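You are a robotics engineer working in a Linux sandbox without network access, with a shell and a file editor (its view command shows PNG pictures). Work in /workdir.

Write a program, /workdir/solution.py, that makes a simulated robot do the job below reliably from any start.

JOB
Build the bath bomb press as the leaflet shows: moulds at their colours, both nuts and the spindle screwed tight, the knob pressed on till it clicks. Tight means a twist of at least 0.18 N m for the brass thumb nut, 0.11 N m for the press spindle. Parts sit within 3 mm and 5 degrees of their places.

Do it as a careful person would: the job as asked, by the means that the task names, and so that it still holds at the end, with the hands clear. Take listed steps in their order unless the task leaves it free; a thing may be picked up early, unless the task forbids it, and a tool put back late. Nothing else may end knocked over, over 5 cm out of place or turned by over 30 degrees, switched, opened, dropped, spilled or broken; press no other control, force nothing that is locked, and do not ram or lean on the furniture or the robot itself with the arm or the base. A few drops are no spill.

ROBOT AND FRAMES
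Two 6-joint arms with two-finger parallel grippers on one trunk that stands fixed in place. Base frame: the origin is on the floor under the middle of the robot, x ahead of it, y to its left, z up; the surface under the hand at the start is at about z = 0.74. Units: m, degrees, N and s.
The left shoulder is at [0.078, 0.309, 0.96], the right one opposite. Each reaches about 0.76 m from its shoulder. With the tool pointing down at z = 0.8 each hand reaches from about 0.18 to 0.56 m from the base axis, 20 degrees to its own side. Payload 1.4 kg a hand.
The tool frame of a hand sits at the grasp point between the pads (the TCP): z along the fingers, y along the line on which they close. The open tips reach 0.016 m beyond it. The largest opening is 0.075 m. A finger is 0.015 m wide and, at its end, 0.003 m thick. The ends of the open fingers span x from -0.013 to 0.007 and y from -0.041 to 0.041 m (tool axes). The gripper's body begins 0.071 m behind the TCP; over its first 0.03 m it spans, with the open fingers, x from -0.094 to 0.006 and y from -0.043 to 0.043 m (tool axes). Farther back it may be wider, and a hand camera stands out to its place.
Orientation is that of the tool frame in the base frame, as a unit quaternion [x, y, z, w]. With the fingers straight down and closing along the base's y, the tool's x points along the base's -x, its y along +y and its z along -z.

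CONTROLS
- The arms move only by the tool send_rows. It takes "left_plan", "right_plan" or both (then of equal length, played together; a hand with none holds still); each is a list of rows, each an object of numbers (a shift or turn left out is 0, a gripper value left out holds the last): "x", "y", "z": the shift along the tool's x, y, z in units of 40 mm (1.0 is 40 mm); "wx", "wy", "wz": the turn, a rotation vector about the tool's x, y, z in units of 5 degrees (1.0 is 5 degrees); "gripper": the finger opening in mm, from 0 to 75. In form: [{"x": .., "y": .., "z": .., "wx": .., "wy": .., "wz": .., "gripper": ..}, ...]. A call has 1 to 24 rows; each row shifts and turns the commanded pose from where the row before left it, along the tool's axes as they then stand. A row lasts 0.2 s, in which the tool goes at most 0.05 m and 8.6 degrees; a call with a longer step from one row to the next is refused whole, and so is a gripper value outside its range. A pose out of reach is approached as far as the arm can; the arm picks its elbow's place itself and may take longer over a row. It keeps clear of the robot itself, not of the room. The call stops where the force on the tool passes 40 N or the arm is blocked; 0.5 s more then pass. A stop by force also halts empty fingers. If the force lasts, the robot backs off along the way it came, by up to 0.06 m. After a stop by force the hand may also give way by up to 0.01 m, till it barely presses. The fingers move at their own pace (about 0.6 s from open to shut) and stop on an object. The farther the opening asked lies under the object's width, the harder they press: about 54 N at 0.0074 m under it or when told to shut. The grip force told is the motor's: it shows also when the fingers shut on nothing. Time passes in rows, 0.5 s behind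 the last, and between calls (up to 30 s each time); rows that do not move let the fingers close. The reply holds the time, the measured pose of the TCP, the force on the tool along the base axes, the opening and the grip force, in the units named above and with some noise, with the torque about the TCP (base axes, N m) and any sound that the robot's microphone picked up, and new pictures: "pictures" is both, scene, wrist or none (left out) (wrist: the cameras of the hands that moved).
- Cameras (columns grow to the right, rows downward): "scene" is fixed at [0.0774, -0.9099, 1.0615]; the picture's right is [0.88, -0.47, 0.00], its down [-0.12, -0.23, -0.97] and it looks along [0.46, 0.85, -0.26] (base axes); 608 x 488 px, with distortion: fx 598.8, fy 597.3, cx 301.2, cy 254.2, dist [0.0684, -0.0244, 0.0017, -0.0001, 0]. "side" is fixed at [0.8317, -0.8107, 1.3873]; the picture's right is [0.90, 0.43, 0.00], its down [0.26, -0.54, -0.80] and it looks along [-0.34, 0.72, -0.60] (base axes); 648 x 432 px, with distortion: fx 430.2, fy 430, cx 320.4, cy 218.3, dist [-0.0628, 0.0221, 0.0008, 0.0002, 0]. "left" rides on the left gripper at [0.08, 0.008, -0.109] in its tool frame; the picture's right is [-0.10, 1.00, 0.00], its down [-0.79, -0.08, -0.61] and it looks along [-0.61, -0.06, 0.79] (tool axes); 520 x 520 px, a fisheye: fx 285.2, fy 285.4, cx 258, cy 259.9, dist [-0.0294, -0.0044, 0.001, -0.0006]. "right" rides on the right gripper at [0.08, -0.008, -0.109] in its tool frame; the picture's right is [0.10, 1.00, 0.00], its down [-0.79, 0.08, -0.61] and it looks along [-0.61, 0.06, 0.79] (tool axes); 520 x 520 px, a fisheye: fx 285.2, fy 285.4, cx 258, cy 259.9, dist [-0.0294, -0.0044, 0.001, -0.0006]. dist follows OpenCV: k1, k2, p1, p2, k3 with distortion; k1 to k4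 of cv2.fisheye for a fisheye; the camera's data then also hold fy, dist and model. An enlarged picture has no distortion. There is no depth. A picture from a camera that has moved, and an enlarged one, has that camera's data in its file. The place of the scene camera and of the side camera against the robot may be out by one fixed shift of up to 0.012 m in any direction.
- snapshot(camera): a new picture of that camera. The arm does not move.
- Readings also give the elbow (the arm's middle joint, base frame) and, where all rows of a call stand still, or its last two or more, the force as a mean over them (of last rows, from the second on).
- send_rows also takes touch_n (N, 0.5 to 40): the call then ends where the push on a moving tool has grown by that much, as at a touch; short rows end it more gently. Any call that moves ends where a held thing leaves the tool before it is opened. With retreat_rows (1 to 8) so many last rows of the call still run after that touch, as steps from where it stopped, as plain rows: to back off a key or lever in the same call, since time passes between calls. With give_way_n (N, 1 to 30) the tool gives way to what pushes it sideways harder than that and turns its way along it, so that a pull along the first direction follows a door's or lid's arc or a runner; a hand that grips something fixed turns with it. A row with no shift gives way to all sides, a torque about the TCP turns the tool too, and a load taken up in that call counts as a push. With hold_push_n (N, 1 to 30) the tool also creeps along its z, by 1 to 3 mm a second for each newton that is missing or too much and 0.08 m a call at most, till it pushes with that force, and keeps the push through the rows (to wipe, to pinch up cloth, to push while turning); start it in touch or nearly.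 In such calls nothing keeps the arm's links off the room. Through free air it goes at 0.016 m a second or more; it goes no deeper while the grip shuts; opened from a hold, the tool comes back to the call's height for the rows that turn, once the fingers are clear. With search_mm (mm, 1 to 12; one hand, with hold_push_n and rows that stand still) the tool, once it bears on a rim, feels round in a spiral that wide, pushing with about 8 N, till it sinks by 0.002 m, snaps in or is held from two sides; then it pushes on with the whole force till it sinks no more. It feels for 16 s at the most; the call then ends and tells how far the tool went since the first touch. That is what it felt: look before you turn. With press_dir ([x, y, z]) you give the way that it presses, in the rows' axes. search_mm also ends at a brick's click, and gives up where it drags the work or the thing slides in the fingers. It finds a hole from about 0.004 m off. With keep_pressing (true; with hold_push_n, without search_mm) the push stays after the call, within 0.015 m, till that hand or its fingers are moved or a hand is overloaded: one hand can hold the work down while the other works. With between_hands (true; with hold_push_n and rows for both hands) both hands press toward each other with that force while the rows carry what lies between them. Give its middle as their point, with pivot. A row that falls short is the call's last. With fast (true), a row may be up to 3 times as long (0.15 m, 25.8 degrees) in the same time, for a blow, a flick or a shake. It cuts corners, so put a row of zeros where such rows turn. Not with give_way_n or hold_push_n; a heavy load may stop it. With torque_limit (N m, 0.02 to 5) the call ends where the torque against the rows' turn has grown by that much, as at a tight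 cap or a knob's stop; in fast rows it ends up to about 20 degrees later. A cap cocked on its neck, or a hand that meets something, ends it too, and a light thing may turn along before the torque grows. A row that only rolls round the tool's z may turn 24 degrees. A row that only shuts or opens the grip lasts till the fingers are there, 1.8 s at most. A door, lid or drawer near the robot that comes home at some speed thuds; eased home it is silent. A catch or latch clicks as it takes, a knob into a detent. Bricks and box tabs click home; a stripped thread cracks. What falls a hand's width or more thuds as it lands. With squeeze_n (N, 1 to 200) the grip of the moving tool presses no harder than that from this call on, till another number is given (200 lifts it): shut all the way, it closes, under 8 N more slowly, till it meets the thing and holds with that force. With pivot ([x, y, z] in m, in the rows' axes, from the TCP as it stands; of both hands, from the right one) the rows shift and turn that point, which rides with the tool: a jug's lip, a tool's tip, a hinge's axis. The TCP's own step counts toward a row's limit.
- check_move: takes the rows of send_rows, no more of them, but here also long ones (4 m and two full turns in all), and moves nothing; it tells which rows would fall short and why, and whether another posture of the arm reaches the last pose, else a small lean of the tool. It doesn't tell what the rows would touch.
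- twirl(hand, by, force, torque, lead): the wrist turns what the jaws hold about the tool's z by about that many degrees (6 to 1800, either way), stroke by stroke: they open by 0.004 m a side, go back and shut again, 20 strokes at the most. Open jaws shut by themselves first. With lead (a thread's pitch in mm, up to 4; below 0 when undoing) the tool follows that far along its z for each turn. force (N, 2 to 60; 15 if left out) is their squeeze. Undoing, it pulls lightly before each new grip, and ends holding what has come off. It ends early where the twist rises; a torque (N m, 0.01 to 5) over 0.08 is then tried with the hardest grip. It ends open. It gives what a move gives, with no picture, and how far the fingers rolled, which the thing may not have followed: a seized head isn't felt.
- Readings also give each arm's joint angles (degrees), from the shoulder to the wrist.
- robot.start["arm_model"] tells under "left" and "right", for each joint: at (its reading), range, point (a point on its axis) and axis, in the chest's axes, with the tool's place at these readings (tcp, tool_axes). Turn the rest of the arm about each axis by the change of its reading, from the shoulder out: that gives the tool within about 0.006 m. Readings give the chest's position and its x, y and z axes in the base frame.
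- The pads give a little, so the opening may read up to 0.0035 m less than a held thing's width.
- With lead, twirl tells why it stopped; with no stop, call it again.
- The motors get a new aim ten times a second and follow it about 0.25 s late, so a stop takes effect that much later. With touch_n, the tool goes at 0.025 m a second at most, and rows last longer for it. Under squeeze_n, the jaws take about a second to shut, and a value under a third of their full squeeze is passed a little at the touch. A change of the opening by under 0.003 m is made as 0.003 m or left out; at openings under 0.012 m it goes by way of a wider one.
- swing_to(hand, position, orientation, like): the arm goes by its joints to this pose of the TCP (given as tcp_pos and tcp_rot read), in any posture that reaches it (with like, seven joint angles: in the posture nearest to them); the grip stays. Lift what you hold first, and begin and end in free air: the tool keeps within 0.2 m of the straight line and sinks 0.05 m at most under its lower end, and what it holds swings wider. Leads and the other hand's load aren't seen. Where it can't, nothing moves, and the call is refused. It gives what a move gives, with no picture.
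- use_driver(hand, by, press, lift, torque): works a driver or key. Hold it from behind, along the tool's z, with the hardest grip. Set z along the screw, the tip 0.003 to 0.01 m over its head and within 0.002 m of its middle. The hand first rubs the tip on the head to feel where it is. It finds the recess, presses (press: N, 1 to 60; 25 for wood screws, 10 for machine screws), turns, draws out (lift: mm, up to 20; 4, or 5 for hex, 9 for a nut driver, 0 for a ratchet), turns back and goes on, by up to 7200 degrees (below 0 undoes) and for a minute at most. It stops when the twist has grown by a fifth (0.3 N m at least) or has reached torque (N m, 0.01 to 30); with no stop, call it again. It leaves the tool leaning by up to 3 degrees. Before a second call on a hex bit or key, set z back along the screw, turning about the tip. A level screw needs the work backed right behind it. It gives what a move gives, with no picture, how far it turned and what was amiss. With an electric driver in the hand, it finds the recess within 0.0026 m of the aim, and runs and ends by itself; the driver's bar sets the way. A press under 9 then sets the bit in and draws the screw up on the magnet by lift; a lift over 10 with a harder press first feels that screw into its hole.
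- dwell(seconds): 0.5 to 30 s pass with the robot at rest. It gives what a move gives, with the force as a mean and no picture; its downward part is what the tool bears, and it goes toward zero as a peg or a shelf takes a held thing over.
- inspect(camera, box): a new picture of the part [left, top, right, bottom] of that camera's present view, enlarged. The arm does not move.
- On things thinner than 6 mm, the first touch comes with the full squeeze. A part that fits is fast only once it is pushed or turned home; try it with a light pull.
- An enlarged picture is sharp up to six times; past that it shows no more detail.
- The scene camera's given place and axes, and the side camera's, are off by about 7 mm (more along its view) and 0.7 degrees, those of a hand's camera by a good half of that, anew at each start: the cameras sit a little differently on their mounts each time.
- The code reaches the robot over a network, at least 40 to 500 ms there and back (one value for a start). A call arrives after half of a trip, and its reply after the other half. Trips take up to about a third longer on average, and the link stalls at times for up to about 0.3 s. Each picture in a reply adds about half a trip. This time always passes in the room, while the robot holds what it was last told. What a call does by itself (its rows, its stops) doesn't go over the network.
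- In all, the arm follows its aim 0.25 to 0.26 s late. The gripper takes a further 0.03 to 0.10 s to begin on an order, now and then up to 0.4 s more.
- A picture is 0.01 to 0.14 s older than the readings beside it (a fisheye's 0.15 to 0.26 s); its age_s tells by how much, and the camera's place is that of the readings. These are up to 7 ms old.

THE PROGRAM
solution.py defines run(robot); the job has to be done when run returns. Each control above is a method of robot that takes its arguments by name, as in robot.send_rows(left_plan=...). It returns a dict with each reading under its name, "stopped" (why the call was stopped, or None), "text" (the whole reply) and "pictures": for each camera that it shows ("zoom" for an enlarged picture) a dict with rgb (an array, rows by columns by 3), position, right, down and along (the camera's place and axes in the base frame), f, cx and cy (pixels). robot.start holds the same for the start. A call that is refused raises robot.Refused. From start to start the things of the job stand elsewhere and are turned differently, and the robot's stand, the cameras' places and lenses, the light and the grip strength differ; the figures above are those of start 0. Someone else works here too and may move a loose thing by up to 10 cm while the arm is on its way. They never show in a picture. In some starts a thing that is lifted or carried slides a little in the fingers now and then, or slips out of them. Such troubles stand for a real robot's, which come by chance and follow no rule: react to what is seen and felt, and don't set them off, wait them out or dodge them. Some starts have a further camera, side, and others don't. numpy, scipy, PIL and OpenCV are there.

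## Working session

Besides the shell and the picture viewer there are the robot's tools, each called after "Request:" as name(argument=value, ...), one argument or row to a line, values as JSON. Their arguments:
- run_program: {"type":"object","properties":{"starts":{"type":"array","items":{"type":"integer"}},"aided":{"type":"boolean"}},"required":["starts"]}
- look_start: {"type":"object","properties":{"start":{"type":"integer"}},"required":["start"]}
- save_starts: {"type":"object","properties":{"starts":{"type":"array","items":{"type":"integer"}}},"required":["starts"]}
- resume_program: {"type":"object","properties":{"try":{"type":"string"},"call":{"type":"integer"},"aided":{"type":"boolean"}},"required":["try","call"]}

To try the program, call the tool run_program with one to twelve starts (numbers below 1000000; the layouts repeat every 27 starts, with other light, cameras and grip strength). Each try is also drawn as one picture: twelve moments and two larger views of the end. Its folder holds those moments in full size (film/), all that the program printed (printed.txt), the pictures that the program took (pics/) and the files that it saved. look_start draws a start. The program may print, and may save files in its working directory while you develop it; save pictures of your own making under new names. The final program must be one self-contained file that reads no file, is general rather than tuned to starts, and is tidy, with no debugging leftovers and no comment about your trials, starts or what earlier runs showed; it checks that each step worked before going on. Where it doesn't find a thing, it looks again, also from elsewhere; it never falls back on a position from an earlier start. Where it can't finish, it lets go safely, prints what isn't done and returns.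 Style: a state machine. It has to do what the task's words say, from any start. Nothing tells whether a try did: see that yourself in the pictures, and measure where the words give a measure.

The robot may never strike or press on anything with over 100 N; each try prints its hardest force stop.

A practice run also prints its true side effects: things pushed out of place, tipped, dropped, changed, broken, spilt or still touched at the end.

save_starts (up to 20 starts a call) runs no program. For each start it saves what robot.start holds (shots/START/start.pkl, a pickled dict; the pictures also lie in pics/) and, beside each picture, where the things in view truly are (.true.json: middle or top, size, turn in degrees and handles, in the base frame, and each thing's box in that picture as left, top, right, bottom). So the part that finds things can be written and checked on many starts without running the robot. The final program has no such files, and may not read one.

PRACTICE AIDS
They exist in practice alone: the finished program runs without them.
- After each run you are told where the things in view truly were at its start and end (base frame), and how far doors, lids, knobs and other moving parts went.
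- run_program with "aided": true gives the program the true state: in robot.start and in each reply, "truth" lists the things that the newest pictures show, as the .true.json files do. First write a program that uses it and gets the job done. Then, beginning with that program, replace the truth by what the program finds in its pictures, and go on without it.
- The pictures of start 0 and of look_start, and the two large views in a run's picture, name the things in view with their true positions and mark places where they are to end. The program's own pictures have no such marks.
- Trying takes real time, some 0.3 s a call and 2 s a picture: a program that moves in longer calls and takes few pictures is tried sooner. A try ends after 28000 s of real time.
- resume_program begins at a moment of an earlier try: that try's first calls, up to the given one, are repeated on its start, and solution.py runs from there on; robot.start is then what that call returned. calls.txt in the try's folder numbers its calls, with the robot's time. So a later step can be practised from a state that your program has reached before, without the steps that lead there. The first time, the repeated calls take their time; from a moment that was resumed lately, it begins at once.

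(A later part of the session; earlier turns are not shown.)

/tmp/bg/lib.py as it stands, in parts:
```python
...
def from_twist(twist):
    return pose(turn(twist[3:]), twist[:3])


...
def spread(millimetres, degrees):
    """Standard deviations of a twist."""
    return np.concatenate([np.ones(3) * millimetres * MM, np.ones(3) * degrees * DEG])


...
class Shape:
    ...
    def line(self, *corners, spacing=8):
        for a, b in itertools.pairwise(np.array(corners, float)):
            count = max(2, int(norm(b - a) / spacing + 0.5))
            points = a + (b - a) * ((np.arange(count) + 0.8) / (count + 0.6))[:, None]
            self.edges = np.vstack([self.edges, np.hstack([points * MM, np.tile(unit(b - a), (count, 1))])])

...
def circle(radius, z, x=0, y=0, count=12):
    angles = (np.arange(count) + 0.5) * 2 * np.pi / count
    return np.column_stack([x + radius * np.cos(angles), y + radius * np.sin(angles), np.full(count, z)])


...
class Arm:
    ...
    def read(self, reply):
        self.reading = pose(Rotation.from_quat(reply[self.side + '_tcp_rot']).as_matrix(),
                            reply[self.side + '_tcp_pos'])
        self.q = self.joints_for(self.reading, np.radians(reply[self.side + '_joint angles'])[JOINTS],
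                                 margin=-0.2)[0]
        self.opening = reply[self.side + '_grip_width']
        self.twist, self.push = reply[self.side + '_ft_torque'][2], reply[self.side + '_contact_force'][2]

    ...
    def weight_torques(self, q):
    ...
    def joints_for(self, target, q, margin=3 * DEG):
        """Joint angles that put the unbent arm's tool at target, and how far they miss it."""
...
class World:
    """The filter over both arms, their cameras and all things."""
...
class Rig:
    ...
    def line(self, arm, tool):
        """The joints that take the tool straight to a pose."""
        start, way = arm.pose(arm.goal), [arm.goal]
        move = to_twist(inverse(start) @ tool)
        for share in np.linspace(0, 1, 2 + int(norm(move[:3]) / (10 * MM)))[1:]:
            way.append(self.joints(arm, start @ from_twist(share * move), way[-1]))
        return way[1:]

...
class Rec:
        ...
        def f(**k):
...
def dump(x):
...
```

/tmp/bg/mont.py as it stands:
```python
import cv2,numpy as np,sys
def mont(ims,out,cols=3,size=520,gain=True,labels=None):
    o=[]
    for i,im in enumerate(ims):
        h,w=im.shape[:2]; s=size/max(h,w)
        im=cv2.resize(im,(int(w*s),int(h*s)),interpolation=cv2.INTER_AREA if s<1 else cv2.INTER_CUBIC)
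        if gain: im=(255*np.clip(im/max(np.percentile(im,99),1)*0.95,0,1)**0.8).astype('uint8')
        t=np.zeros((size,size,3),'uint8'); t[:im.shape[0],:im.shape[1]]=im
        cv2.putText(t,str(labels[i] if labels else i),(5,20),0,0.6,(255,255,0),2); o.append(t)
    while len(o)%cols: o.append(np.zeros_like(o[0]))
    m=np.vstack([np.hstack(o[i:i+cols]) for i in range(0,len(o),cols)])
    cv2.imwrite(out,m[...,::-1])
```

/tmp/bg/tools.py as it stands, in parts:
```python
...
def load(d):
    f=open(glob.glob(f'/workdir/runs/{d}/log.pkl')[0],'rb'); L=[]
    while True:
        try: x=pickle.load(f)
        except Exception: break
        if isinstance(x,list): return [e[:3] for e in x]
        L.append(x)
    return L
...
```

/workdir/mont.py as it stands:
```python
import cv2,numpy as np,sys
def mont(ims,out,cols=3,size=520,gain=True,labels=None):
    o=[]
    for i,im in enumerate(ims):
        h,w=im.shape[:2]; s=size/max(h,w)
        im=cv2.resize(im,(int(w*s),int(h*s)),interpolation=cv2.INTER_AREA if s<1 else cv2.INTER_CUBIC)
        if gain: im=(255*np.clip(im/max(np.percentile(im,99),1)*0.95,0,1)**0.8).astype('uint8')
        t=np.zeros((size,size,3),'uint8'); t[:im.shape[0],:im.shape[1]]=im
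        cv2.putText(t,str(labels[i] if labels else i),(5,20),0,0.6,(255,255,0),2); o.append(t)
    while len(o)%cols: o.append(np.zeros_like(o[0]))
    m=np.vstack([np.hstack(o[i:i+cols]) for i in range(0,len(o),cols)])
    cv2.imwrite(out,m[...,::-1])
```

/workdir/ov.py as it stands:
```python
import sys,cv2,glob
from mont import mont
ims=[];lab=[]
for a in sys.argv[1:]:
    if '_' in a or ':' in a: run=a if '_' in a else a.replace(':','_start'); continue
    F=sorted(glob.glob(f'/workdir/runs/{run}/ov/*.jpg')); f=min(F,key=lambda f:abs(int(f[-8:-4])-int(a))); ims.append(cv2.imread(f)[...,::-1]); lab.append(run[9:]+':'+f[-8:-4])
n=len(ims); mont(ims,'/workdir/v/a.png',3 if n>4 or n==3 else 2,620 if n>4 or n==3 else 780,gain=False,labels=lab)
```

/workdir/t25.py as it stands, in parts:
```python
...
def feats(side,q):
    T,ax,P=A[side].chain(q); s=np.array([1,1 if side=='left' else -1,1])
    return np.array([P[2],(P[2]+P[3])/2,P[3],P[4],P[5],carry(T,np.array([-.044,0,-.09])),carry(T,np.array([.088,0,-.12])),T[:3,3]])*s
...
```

View /workdir/v/a.png

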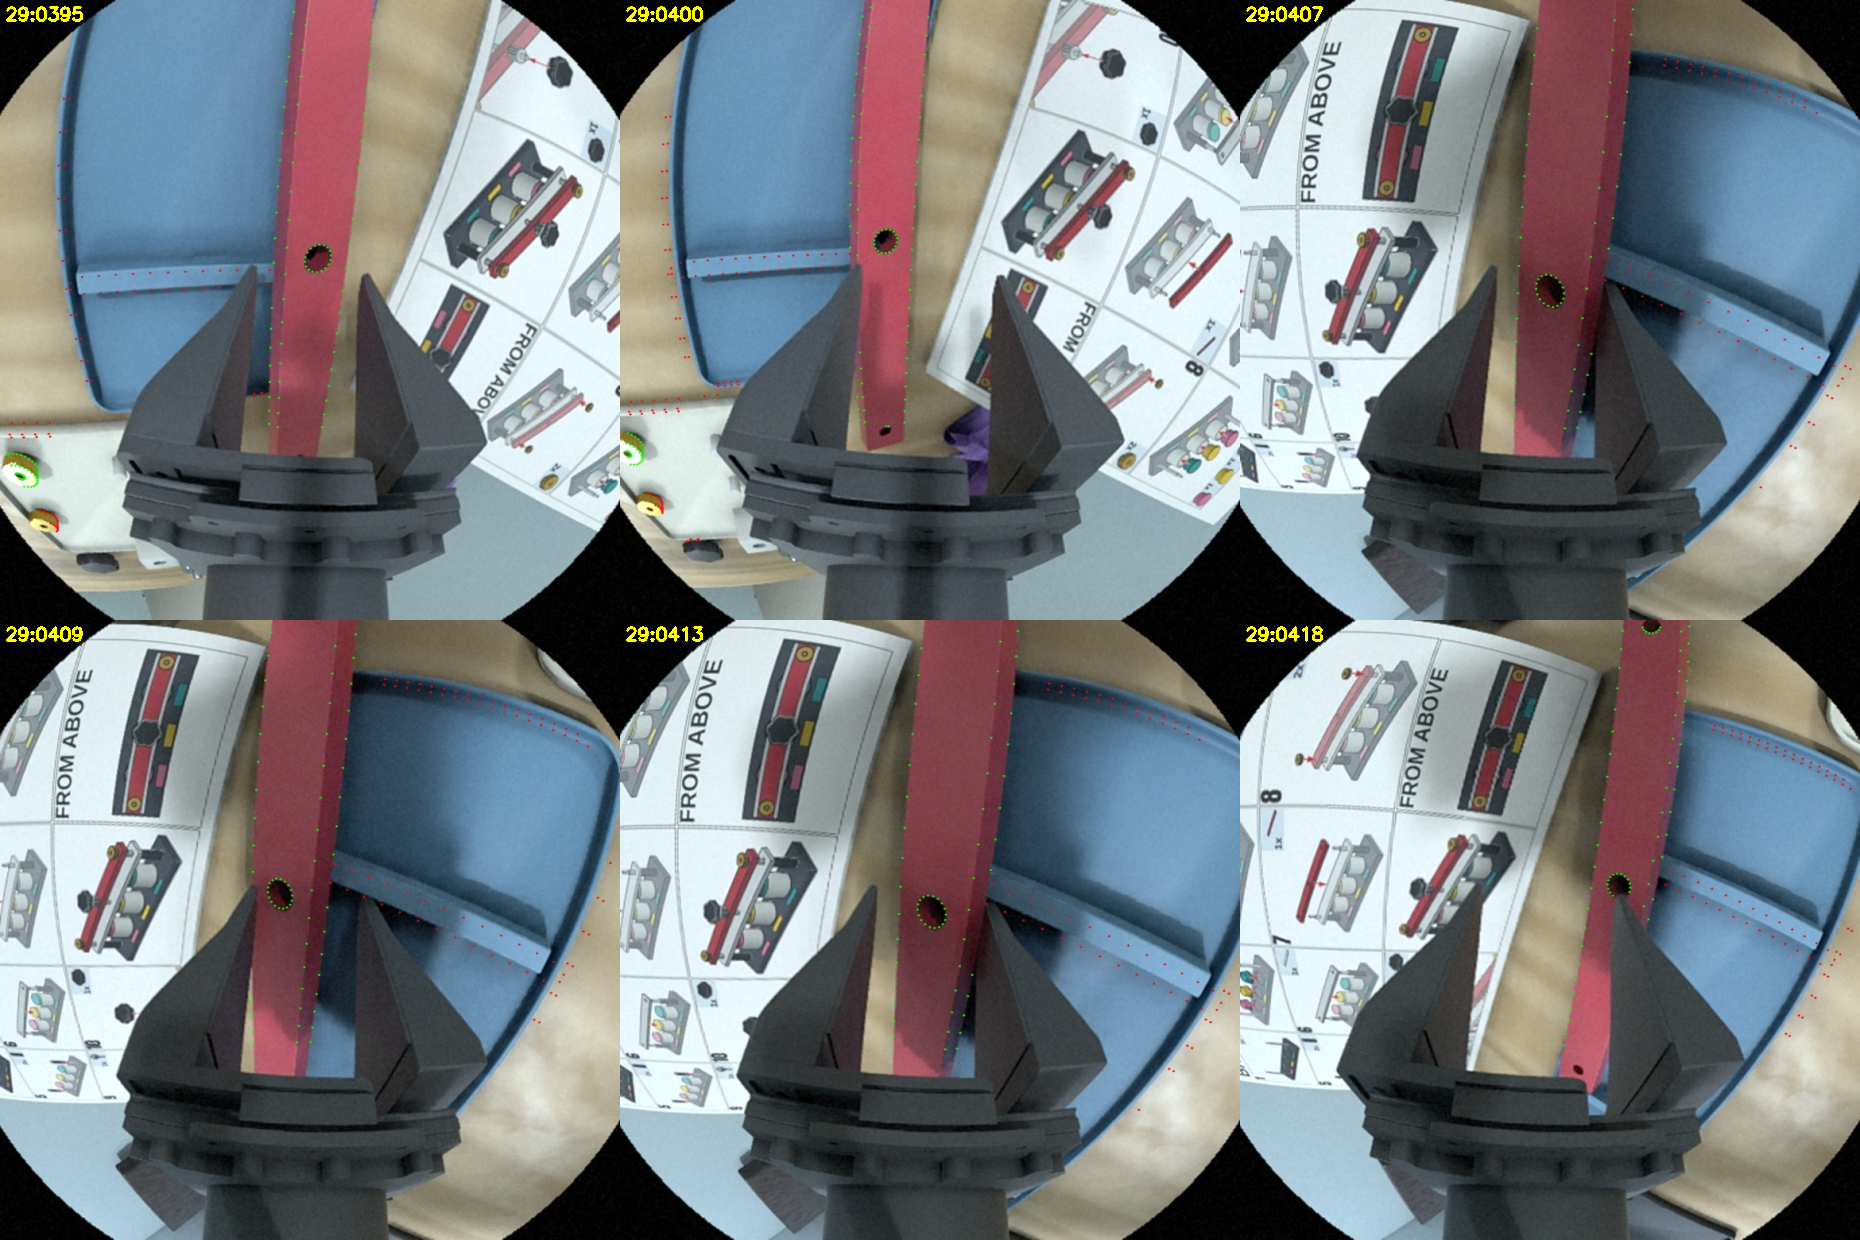

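```bash
cd /workdir; awk '$1>=499' runs/022_start28/notes.txt | cut -c1-170 | grep -v "route\|== choose\|== plan\|sits\|align\|== grasp"; python ov.py 022:28 435 479 485 501 515 540
```

```text
 499  936     look r bar:0.85
 499  936   at grasp [  0.96   5.54 -31.99  -0.67  -0.06  -0.12]
 501  938     look r bar:0.84
 501  938   at grasp [ -0.93  -4.4  -24.37   0.72  -0.02   0.21]
 503  940     look r bar:0.87
 503  940   at grasp [ -0.96  -1.15 -26.79   0.34  -0.16   0.07]
 505  943     look r bar:0.90
 505  943   at grasp [ 2.01  3.88 -3.95 -0.57  0.06 -0.09]
 507  945     look r bar:0.79
 507  945   at grasp [-1.31  0.16 -0.76 -0.13 -0.07  0.01]
 508  947   took bar 13.9
 510  949   shifted bar [-2.15 -0.85 -0.02 -0.28  0.04  4.81] 0.77 0.98
 510  949     look r bar:0.98
 510  949   in hand [  0.92  -5.69   4.85 -30.52  -4.68  -6.25]
 510  949 == set_down bar right
 510  949   stage [ 385.11 -460.    751.28] [0.75 0.   0.66] [0. 0. 1.]
 513  960     look r bar:0.93
 515  965   set down [-0.23 -0.3   5.06  0.16  1.43 -0.27]
 518  968     look r bar:0.15
 518  968   lost bar [ 383.94 -459.69  739.97]
 518  968 == search bar right
 521  977     look r 
 523  983     look r 
 523  983   unsure bar 0.56 [ 406. -360.  757.] bar 0.53 [ 431. -340.  758.] bar 0.51 [ 413. -462.  755.]
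 526  996     look r spind:0.41
 528 1002     look r 
 528 1002   unsure bar 0.53 [ 413. -460.  755.] bar 0.53 [ 399. -460.  754.] bar 0.52 [ 401. -459.  755.]
 530 1010     look r 
 532 1016     look r 
 532 1016   unsure bar 0.57 [ 397. -462.  755.] bar 0.57 [ 412. -462.  755.] bar 0.57 [ 397. -462.  755.]
 535 1029     look r 
 537 1035     look r 
 537 1035   found bar 0.67 [ 402.41 -459.07  755.05] [ 1.   -0.03 -0.  ]
 537 1035   unsure
 539 1042     look r 
 541 1048     look r 
 541 1048   found bar 0.72 [ 398.65 -470.11  754.94] [ 1.   -0.04  0.09]
 541 1048   unsure
 541 1048   plan right False 1.03 0.47 [ 0. -1. -0.] [ 398.65 -470.11  754.94] [ 1.   -0.04  0.09]
 543 1063     look r spind:0.27 bar:0.95
 543 1063   at grasp [ -1.     1.25 -49.39  -0.05   0.51   0.2 ]
 545 1065     look r bar:0.94
 545 1065   at grasp [ -1.46   1.29 -29.05  -0.18  -0.12  -0.11]
 547 1068     look r bar:0.96
 547 1068   at grasp [-0.02 -0.09  0.31 -0.14 -0.25 -0.16]
 548 1070   took bar 13.9
 550 1072     look r bar:1.00
 550 1072   in hand [ 0.34 -0.01 -0.29 -0.03  0.08  0.22]
 550 1072 == set_down bar right
 550 1072   stage [ 385.11 -460.    751.28] [0.75 0.   0.66] [0. 0. 1.]
 552 1076     look r bar:0.96
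 554 1080   set down [-0.2   0.26  1.61 -0.   -0.54  0.01]
 557 1084     look r bar:0.23
 557 1084   lost bar [ 381.03 -459.68  739.9 ]
 557 1084 == search bar right
 560 1093     look r 
 562 1099     look r 
 562 1099   found bar 0.62 [ 397.9  -342.91  756.7 ] [ 0.99 -0.02  0.15]
 562 1099   unsure
 564 1110     look r 
 566 1116     look r 
 566 1116   found bar 0.65 [ 395.7  -445.53  755.66] [ 0.99 -0.02  0.12]
 566 1116   unsure
 566 1116 == finish bar right
```

View /workdir/v/a.png

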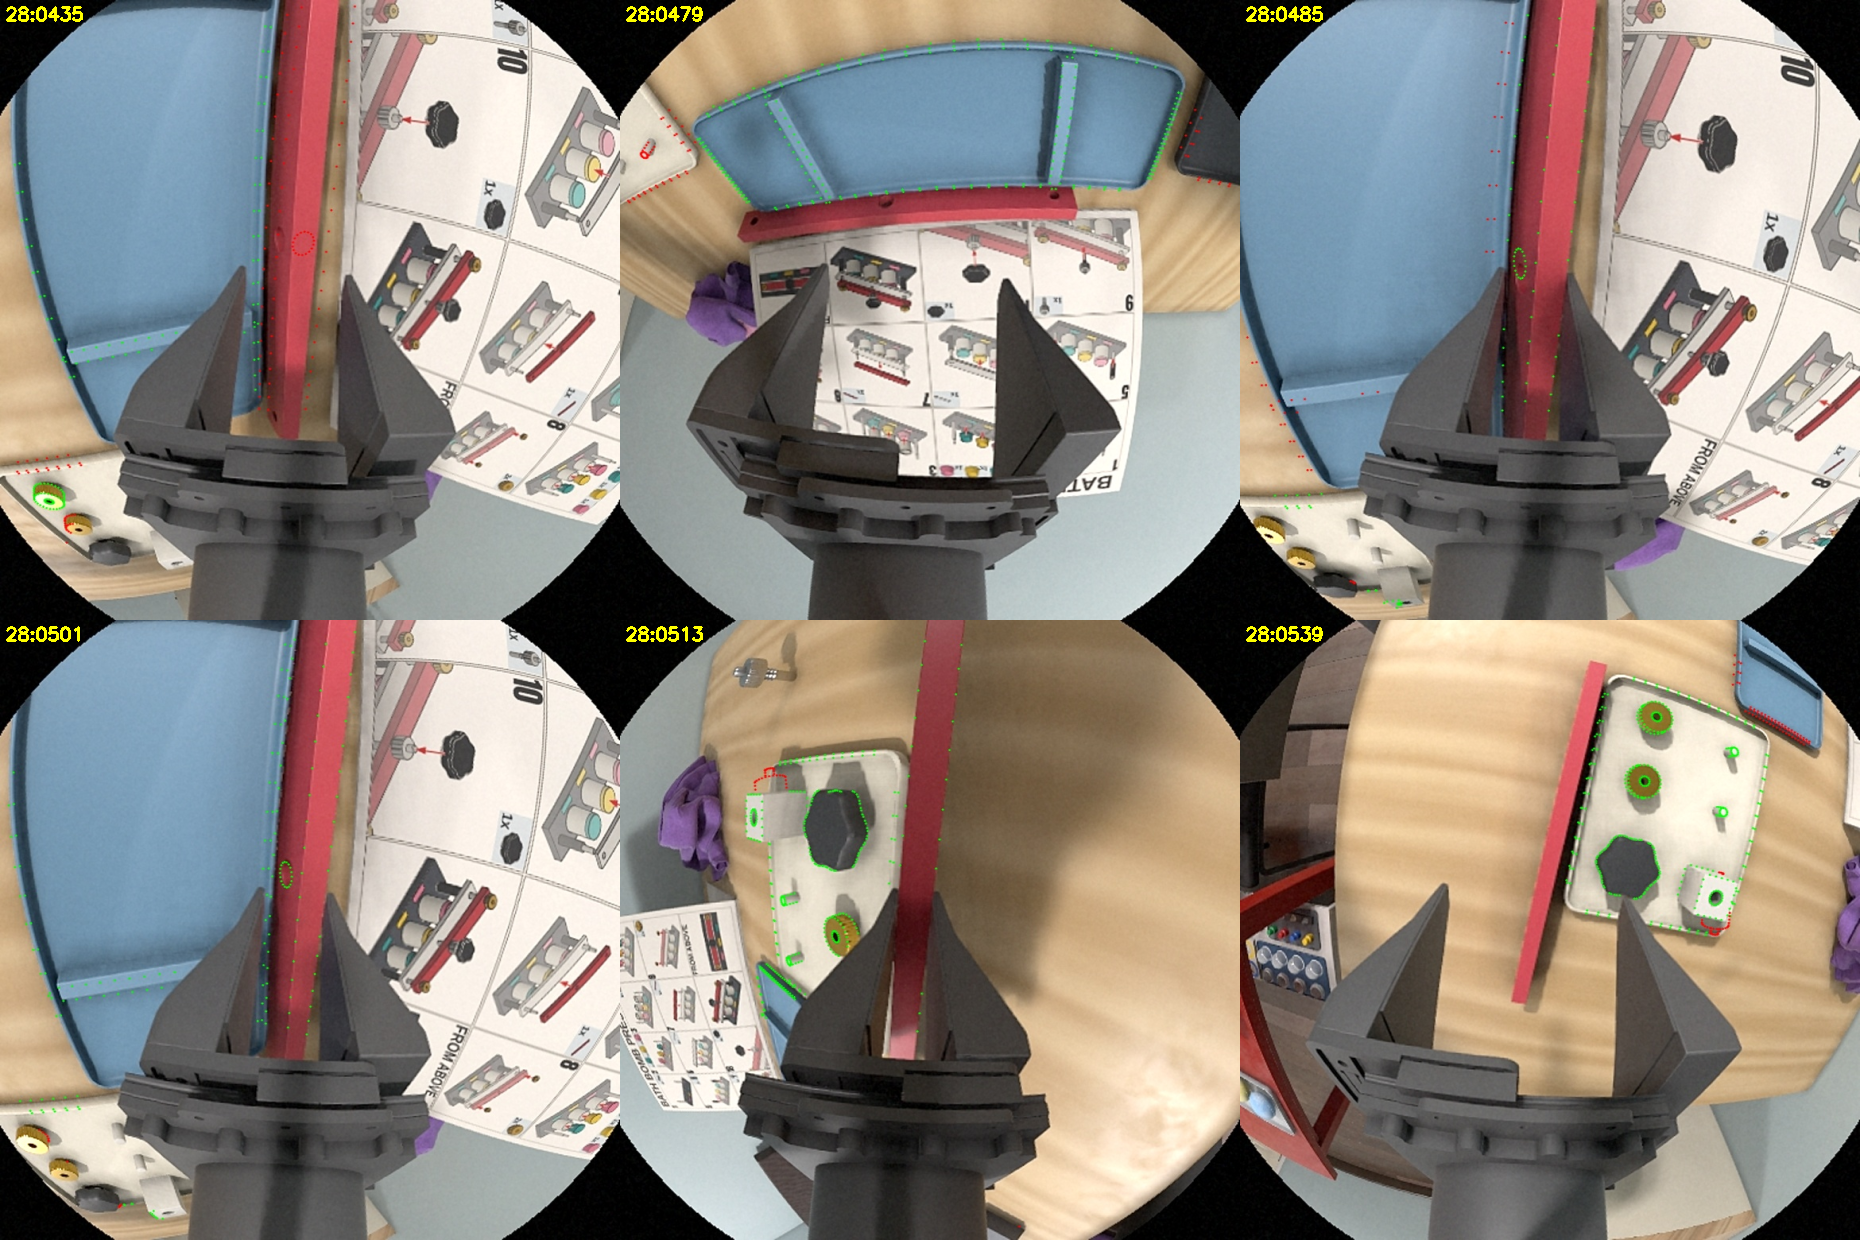

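```bash
cd /workdir; python - <<'E'
from tools import *
from lib import *
L=load('022_start28')
for i in list(range(513,519))+list(range(552,558)):
    n,k,r=L[i]
    if n=='snapshot': continue
    R=Rotation.from_quat(r['right_tcp_rot']).as_matrix()
    print(i,len(k['right_plan']),np.round(np.array(r['right_tcp_pos'])*1000,1),'z',R[:,2],'y',R[:,1],r['right_grip_width'],r['right_contact_force'],r.get('heard'))
E
python ov.py 022:28 518 557
```

```text
514 4 [ 385.9 -468.8  796. ] z [ 0.72 -0.24 -0.66] y [-0.68 -0.03 -0.73] 0.0139 [-0.7, 0.5, -0.4] None
515 5 [ 386.7 -467.5  793. ] z [ 0.73 -0.25 -0.64] y [-0.67 -0.04 -0.75] 0.0139 [0.5, -0.4, -1.2] None
516 1 [ 389.6 -470.4  798.3] z [ 0.74 -0.26 -0.62] y [-0.65 -0.05 -0.76] 0.0259 [-1.1, 0.1, 1.5] None
517 5 [ 378.  -467.4  838.5] z [ 0.78 -0.29 -0.55] y [-0.6  -0.08 -0.8 ] 0.0258 [0.2, -0.5, -0.3] None
553 4 [ 385.8 -470.4  795.2] z [ 0.71 -0.17 -0.68] y [-0.7  -0.03 -0.72] 0.0139 [-0.8, 0.3, -2.3] None
554 5 [ 385.  -469.4  789.7] z [ 0.71 -0.17 -0.68] y [-0.69 -0.03 -0.72] 0.0139 [-0.2, -0.5, -1.3] None
555 1 [ 388.  -471.9  794. ] z [ 0.73 -0.19 -0.66] y [-0.68 -0.05 -0.73] 0.0259 [-1.6, 0.6, -1.0] None
556 5 [ 378.3 -471.   833.8] z [ 0.77 -0.21 -0.6 ] y [-0.63 -0.08 -0.77] 0.0258 [-0.1, -0.6, -1.3] None
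```

View /workdir/v/a.png

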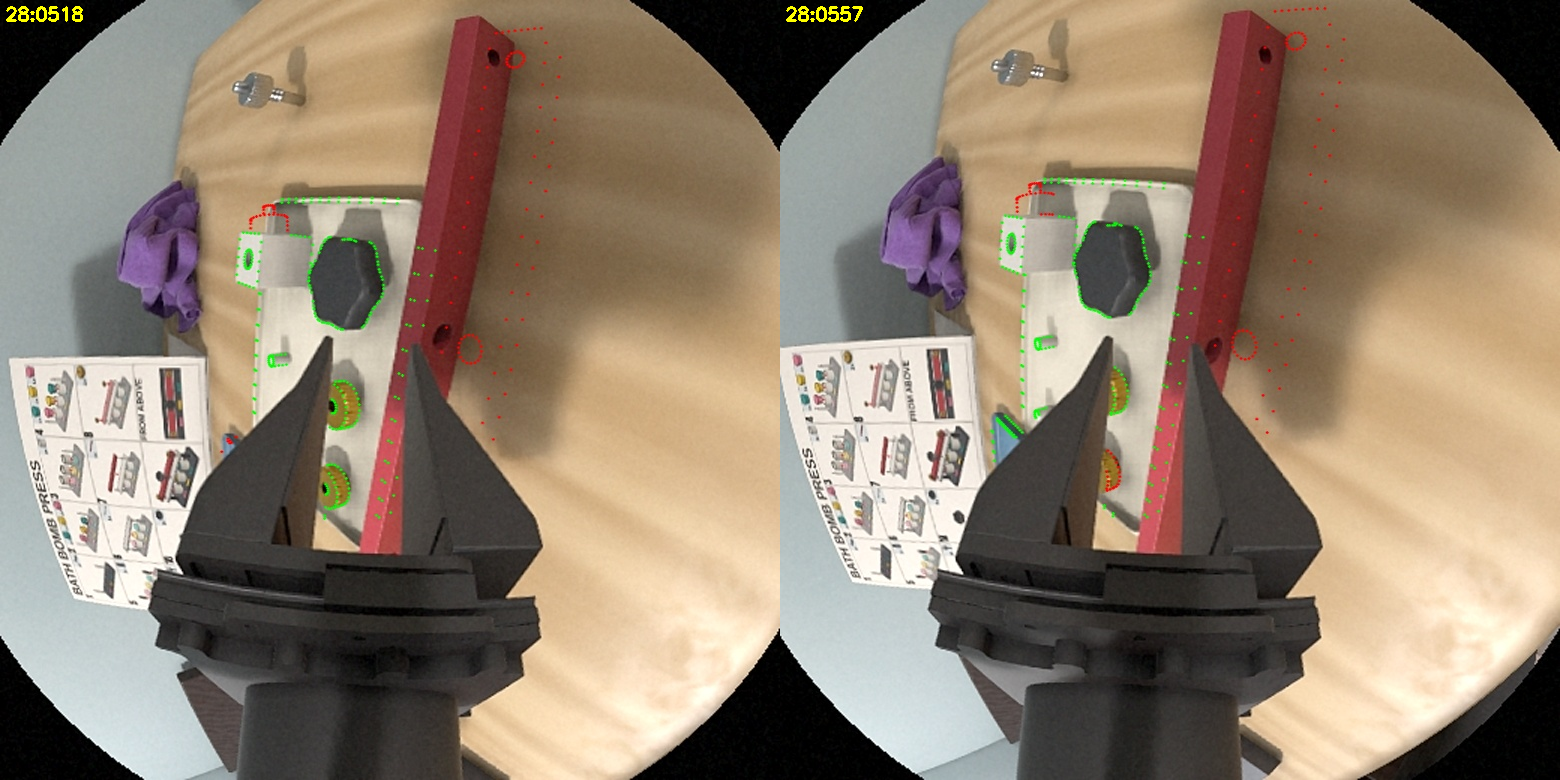

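```bash
cd /workdir; export OMP_NUM_THREADS=1; pkill -f t33.py; cat > t34.py <<'E'
from tools import *
from lib import *
import sys
D=[]
for run in ['022_start27','022_start28','022_start29','022_start51','020_start36','020_start27','020_start29','020_start51']:
    L=load(run); W=World(L[0][2]); C={a:a.reading for a in W.arms}; Q={a:a.q for a in W.arms}; P={a:a.q for a in W.arms}
    for i,(n,k,r) in enumerate(L[1:],1):
        if n!='send_rows': continue
        for a in W.arms:
            a.read(r); rows=k.get(a.side+'_plan')
            if not rows: continue
            path=[Q[a]]
            for row in rows:
                C[a]=C[a]@from_twist(np.array([row.get(x,0) for x in('x','y','z','wx','wy','wz')])*spread(40,5)); path.append(a.joints_for(C[a],path[-1],-0.2)[0])
            Q[a]=path[-1]; bad=bool(r['stopped']) or any('out of reach' in x for x in r)
            if bad: C[a]=a.reading; Q[a]=a.q
            else: D.append(dict(run=run,i=i,side=a.side,path=np.array(path),q=a.q,q0=P[a],tau=a.weight_torques(a.q),grip=r[a.side+'_gripper_force'],w=a.opening,F=r[a.side+'_contact_force'],opts=[x for x in k if 'plan' not in x],tcp=a.reading[:3,3],err=(C[a]-a.reading)[:3,3]))
            P[a]=a.q
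pickle.dump(D,open('/tmp/D.pkl','wb')); print(len(D))
E
python t34.py; cat > t35.py <<'E'
from tools import *
DEG=np.pi/180
D=pickle.load(open('/tmp/D.pkl','rb'))
D=[d for d in D if d['grip']<2 and not d['opts'] and len(d['path'])>2 and len(d['path'])<25]
print(len(D))
im=np.full((1200,1800,3),255,'uint8')
for j in range(6):
    ox,oy=(j%3)*600+300,(j//3)*600+300
    cv2.line(im,(ox-290,oy),(ox+290,oy),(0,0,0)); cv2.line(im,(ox,oy-290),(ox,oy+290),(0,0,0))
    for t in np.arange(-1,1.01,0.2): cv2.line(im,(ox-290,int(oy-t*280)),(ox+290,int(oy-t*280)),(220,220,220))
    for t in (0.1,1,10):
        for s in (1,-1): x=int(ox+s*np.arcsinh(t/0.1)*40); cv2.line(im,(x,oy-290),(x,oy+290),(220,220,220))
    for d in D:
        mv=(d['path'][-1,j]-d['q0'][j])/DEG; e=(d['path'][-1,j]-d['q'][j])/DEG
        far=np.hypot(d['tcp'][0]-0.078,abs(d['tcp'][1])-0.309)
        cv2.circle(im,(int(ox+np.arcsinh(mv/0.1)*40),int(oy-np.clip(e,-1,1)*280)),2,(0,0,255) if far>0.53 else (255,0,0) if d['side']=='left' else (0,150,0),-1)
cv2.imwrite('v/a.png',im)
E
python t35.py
```

```text
2645
958
```

View /workdir/v/a.png

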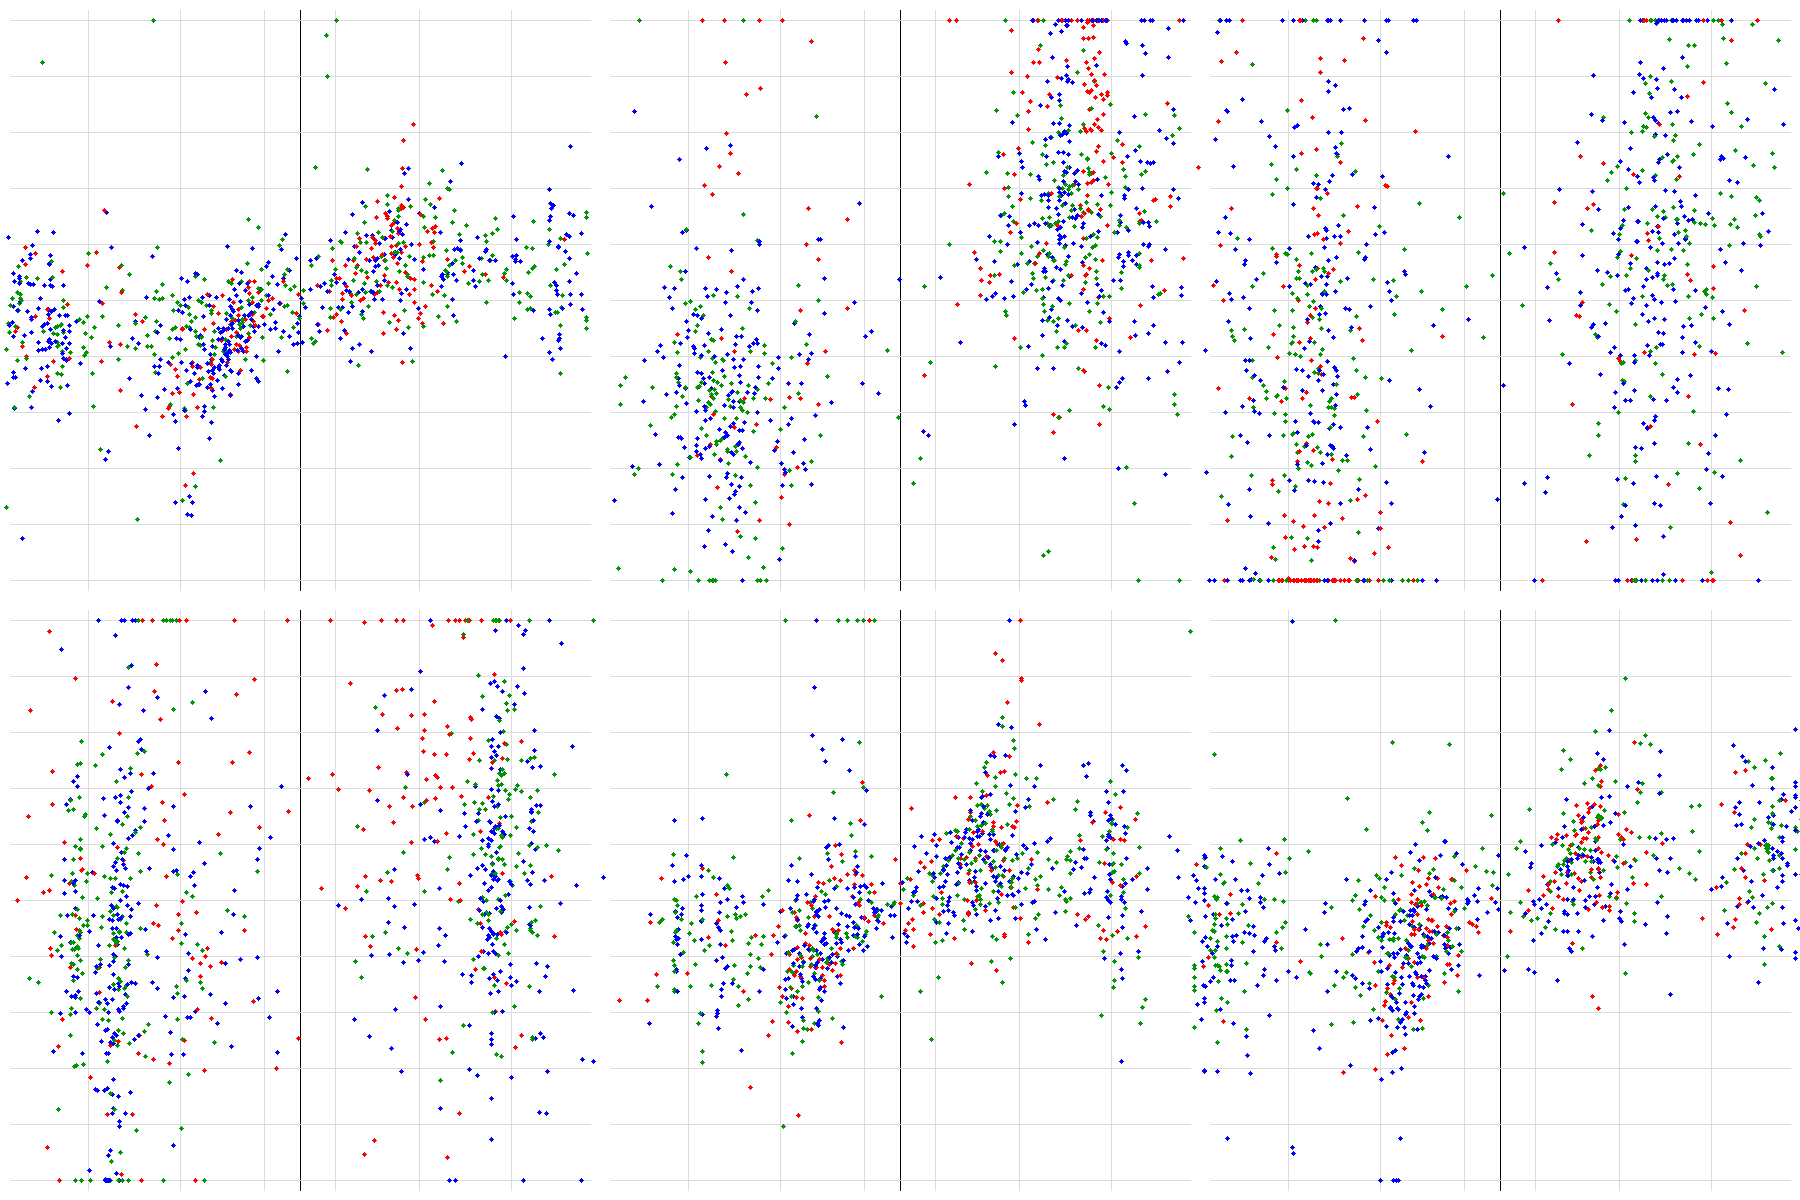

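```bash
cd /workdir; export OMP_NUM_THREADS=1; cat > t35.py <<'E'
from tools import *
DEG=np.pi/180
D=pickle.load(open('/tmp/D.pkl','rb'))
last={}; R=[]
for d in D:
    k=d['run'],d['side']; p=last.get(k); P=d['path']
    d['e']=(P[-1]-d['q'])/DEG
    s=p['s'].copy() if p else np.zeros(6)
    for a,b in zip(P,P[1:]): s=np.clip(s+(b-a)/DEG/0.2,-1,1)
    d['s']=s; d['v']=[(P[-m]-P[-m-1])/DEG if len(P)>m else np.zeros(6) for m in (1,2,3,4,5)]
    d['ok']=d['grip']<2 and not d['opts'] and 2<len(P) and abs(P[-1]-P[-2]).max()<1e-4 and abs(d['F'][2])<3
    if p and p['ok'] and d['ok'] and d['i']-p['i']<4: R.append((p,d))
    last[k]=d
print(len(R))
def fit(j,feats,sel=lambda p,d:True):
    S=[(p,d) for p,d in R if sel(p,d)]
    A=np.array([np.array(feats(d,j))-feats(p,j) for p,d in S]); y=np.array([d['e'][j]-p['e'][j] for p,d in S]); w=np.ones(len(y))
    for _ in range(8):
        c=np.linalg.lstsq(A*w[:,None],y*w,rcond=None)[0]; r=y-A@c; w=1/np.sqrt(1+(r/0.3)**2)
    return c,1.48*np.median(abs(r)),len(y)
np.set_printoptions(precision=3)
for j in range(6):
    print(j,'s',fit(j,lambda d,j:[d['s'][j]]))
    print(j,'s,s*tau,tau',fit(j,lambda d,j:[d['s'][j],d['s'][j]*abs(d['tau'][j]),d['tau'][j]]))
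    print(j,'s,s*tau,tau,v',fit(j,lambda d,j:[d['s'][j],d['s'][j]*abs(d['tau'][j]),d['tau'][j],*[d['v'][m][j] for m in (1,2,3,4)]]))
for run in sorted({d['run'] for d in D}):
    for side in('left','right'): print(run,side,*['%.2f/%.2f'%(lambda f:(f[0][0],f[1]))(fit(j,lambda d,j:[d['s'][j]],lambda p,d:d['run']==run and d['side']==side)) for j in range(6)])
E
python t35.py
```

```text
614
0 s (array([0.098]), np.float64(0.12062259977550964), 614)
0 s,s*tau,tau (array([0.098, 0.   , 0.   ]), np.float64(0.12062259977550964), 614)
0 s,s*tau,tau,v (array([ 0.094, -0.   , -0.   , -0.027,  0.083, -0.029, -0.003]), np.float64(0.11709952339868489), 614)
1 s (array([0.312]), np.float64(0.3180588191526667), 614)
1 s,s*tau,tau (array([0.115, 0.018, 0.005]), np.float64(0.31397977492000145), 614)
1 s,s*tau,tau,v (array([ 0.102,  0.018, -0.004, -0.064,  0.09 , -0.012, -0.006]), np.float64(0.31665993331428904), 614)
2 s (array([0.108]), np.float64(0.49290486655095717), 614)
2 s,s*tau,tau (array([-0.4  ,  0.096, -0.055]), np.float64(0.5041799847726944), 614)
2 s,s*tau,tau,v (array([-0.278,  0.071, -0.037, -0.079,  0.05 , -0.012,  0.02 ]), np.float64(0.49381099990801225), 614)
3 s (array([0.091]), np.float64(0.3959630959268481), 614)
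3 s,s*tau,tau (array([0.1  , 0.004, 0.139]), np.float64(0.4012905631810282), 614)
3 s,s*tau,tau,v (array([ 0.079, -0.008,  0.235, -0.086,  0.075, -0.045,  0.047]), np.float64(0.39571893325615565), 614)
4 s (array([0.131]), np.float64(0.18175959551782447), 614)
4 s,s*tau,tau (array([ 0.127,  0.052, -0.04 ]), np.float64(0.18434464879837623), 614)
4 s,s*tau,tau,v (array([ 0.12 , -0.021,  0.162, -0.029,  0.108, -0.049,  0.025]), np.float64(0.18241479615057055), 614)
5 s (array([0.134]), np.float64(0.20657995406746255), 614)
5 s,s*tau,tau (array([  0.13 ,   1.327, -13.859]), np.float64(0.20665076659602155), 614)
5 s,s*tau,tau,v (array([  0.101,   2.842, -12.932,   0.045,  -0.029,   0.032,  -0.008]), np.float64(0.19442147117802536), 614)
020_start27 left 0.10/0.10 0.27/0.41 0.11/0.38 0.02/0.48 0.14/0.14 0.09/0.14
020_start27 right 0.01/0.15 0.50/0.21 0.16/0.29 0.15/0.18 0.12/0.12 0.14/0.16
020_start29 left 0.11/0.13 0.25/0.33 -0.01/0.59 -0.00/0.37 0.14/0.21 0.11/0.21
020_start29 right 0.10/0.10 0.27/0.36 0.02/0.62 0.11/0.43 0.15/0.19 0.13/0.19
020_start36 left 0.10/0.14 0.37/0.36 0.10/0.65 0.05/0.49 0.13/0.16 0.14/0.21
020_start36 right 0.09/0.14 0.30/0.37 0.13/0.51 0.09/0.38 0.17/0.21 0.15/0.17
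020_start51 left 0.14/0.07 0.24/0.24 0.07/0.56 0.11/0.37 0.09/0.23 0.09/0.21
020_start51 right 0.08/0.34 0.25/0.26 0.14/0.30 0.09/0.32 0.19/0.43 0.19/0.36
022_start27 left 0.09/0.13 0.28/0.40 -0.00/0.62 0.05/0.49 0.14/0.12 0.13/0.26
022_start27 right 0.08/0.12 0.36/0.28 0.19/0.46 0.15/0.37 0.17/0.16 0.16/0.28
022_start28 left 0.08/0.09 0.23/0.17 -0.03/0.47 0.08/0.33 0.10/0.24 0.13/0.23
022_start28 right 0.09/0.10 0.37/0.23 0.16/0.37 0.17/0.32 0.11/0.15 0.17/0.14
022_start29 left 0.09/0.12 0.34/0.29 0.07/0.44 0.10/0.31 0.13/0.15 0.14/0.17
022_start29 right 0.14/0.12 0.54/0.49 0.15/0.62 -0.01/0.59 0.16/0.22 0.10/0.18
022_start51 left 0.13/0.13 0.31/0.22 0.17/0.38 0.02/0.42 0.11/0.18 0.13/0.22
022_start51 right 0.10/0.10 0.30/0.31 0.16/0.39 0.13/0.39 0.09/0.16 0.12/0.18
```

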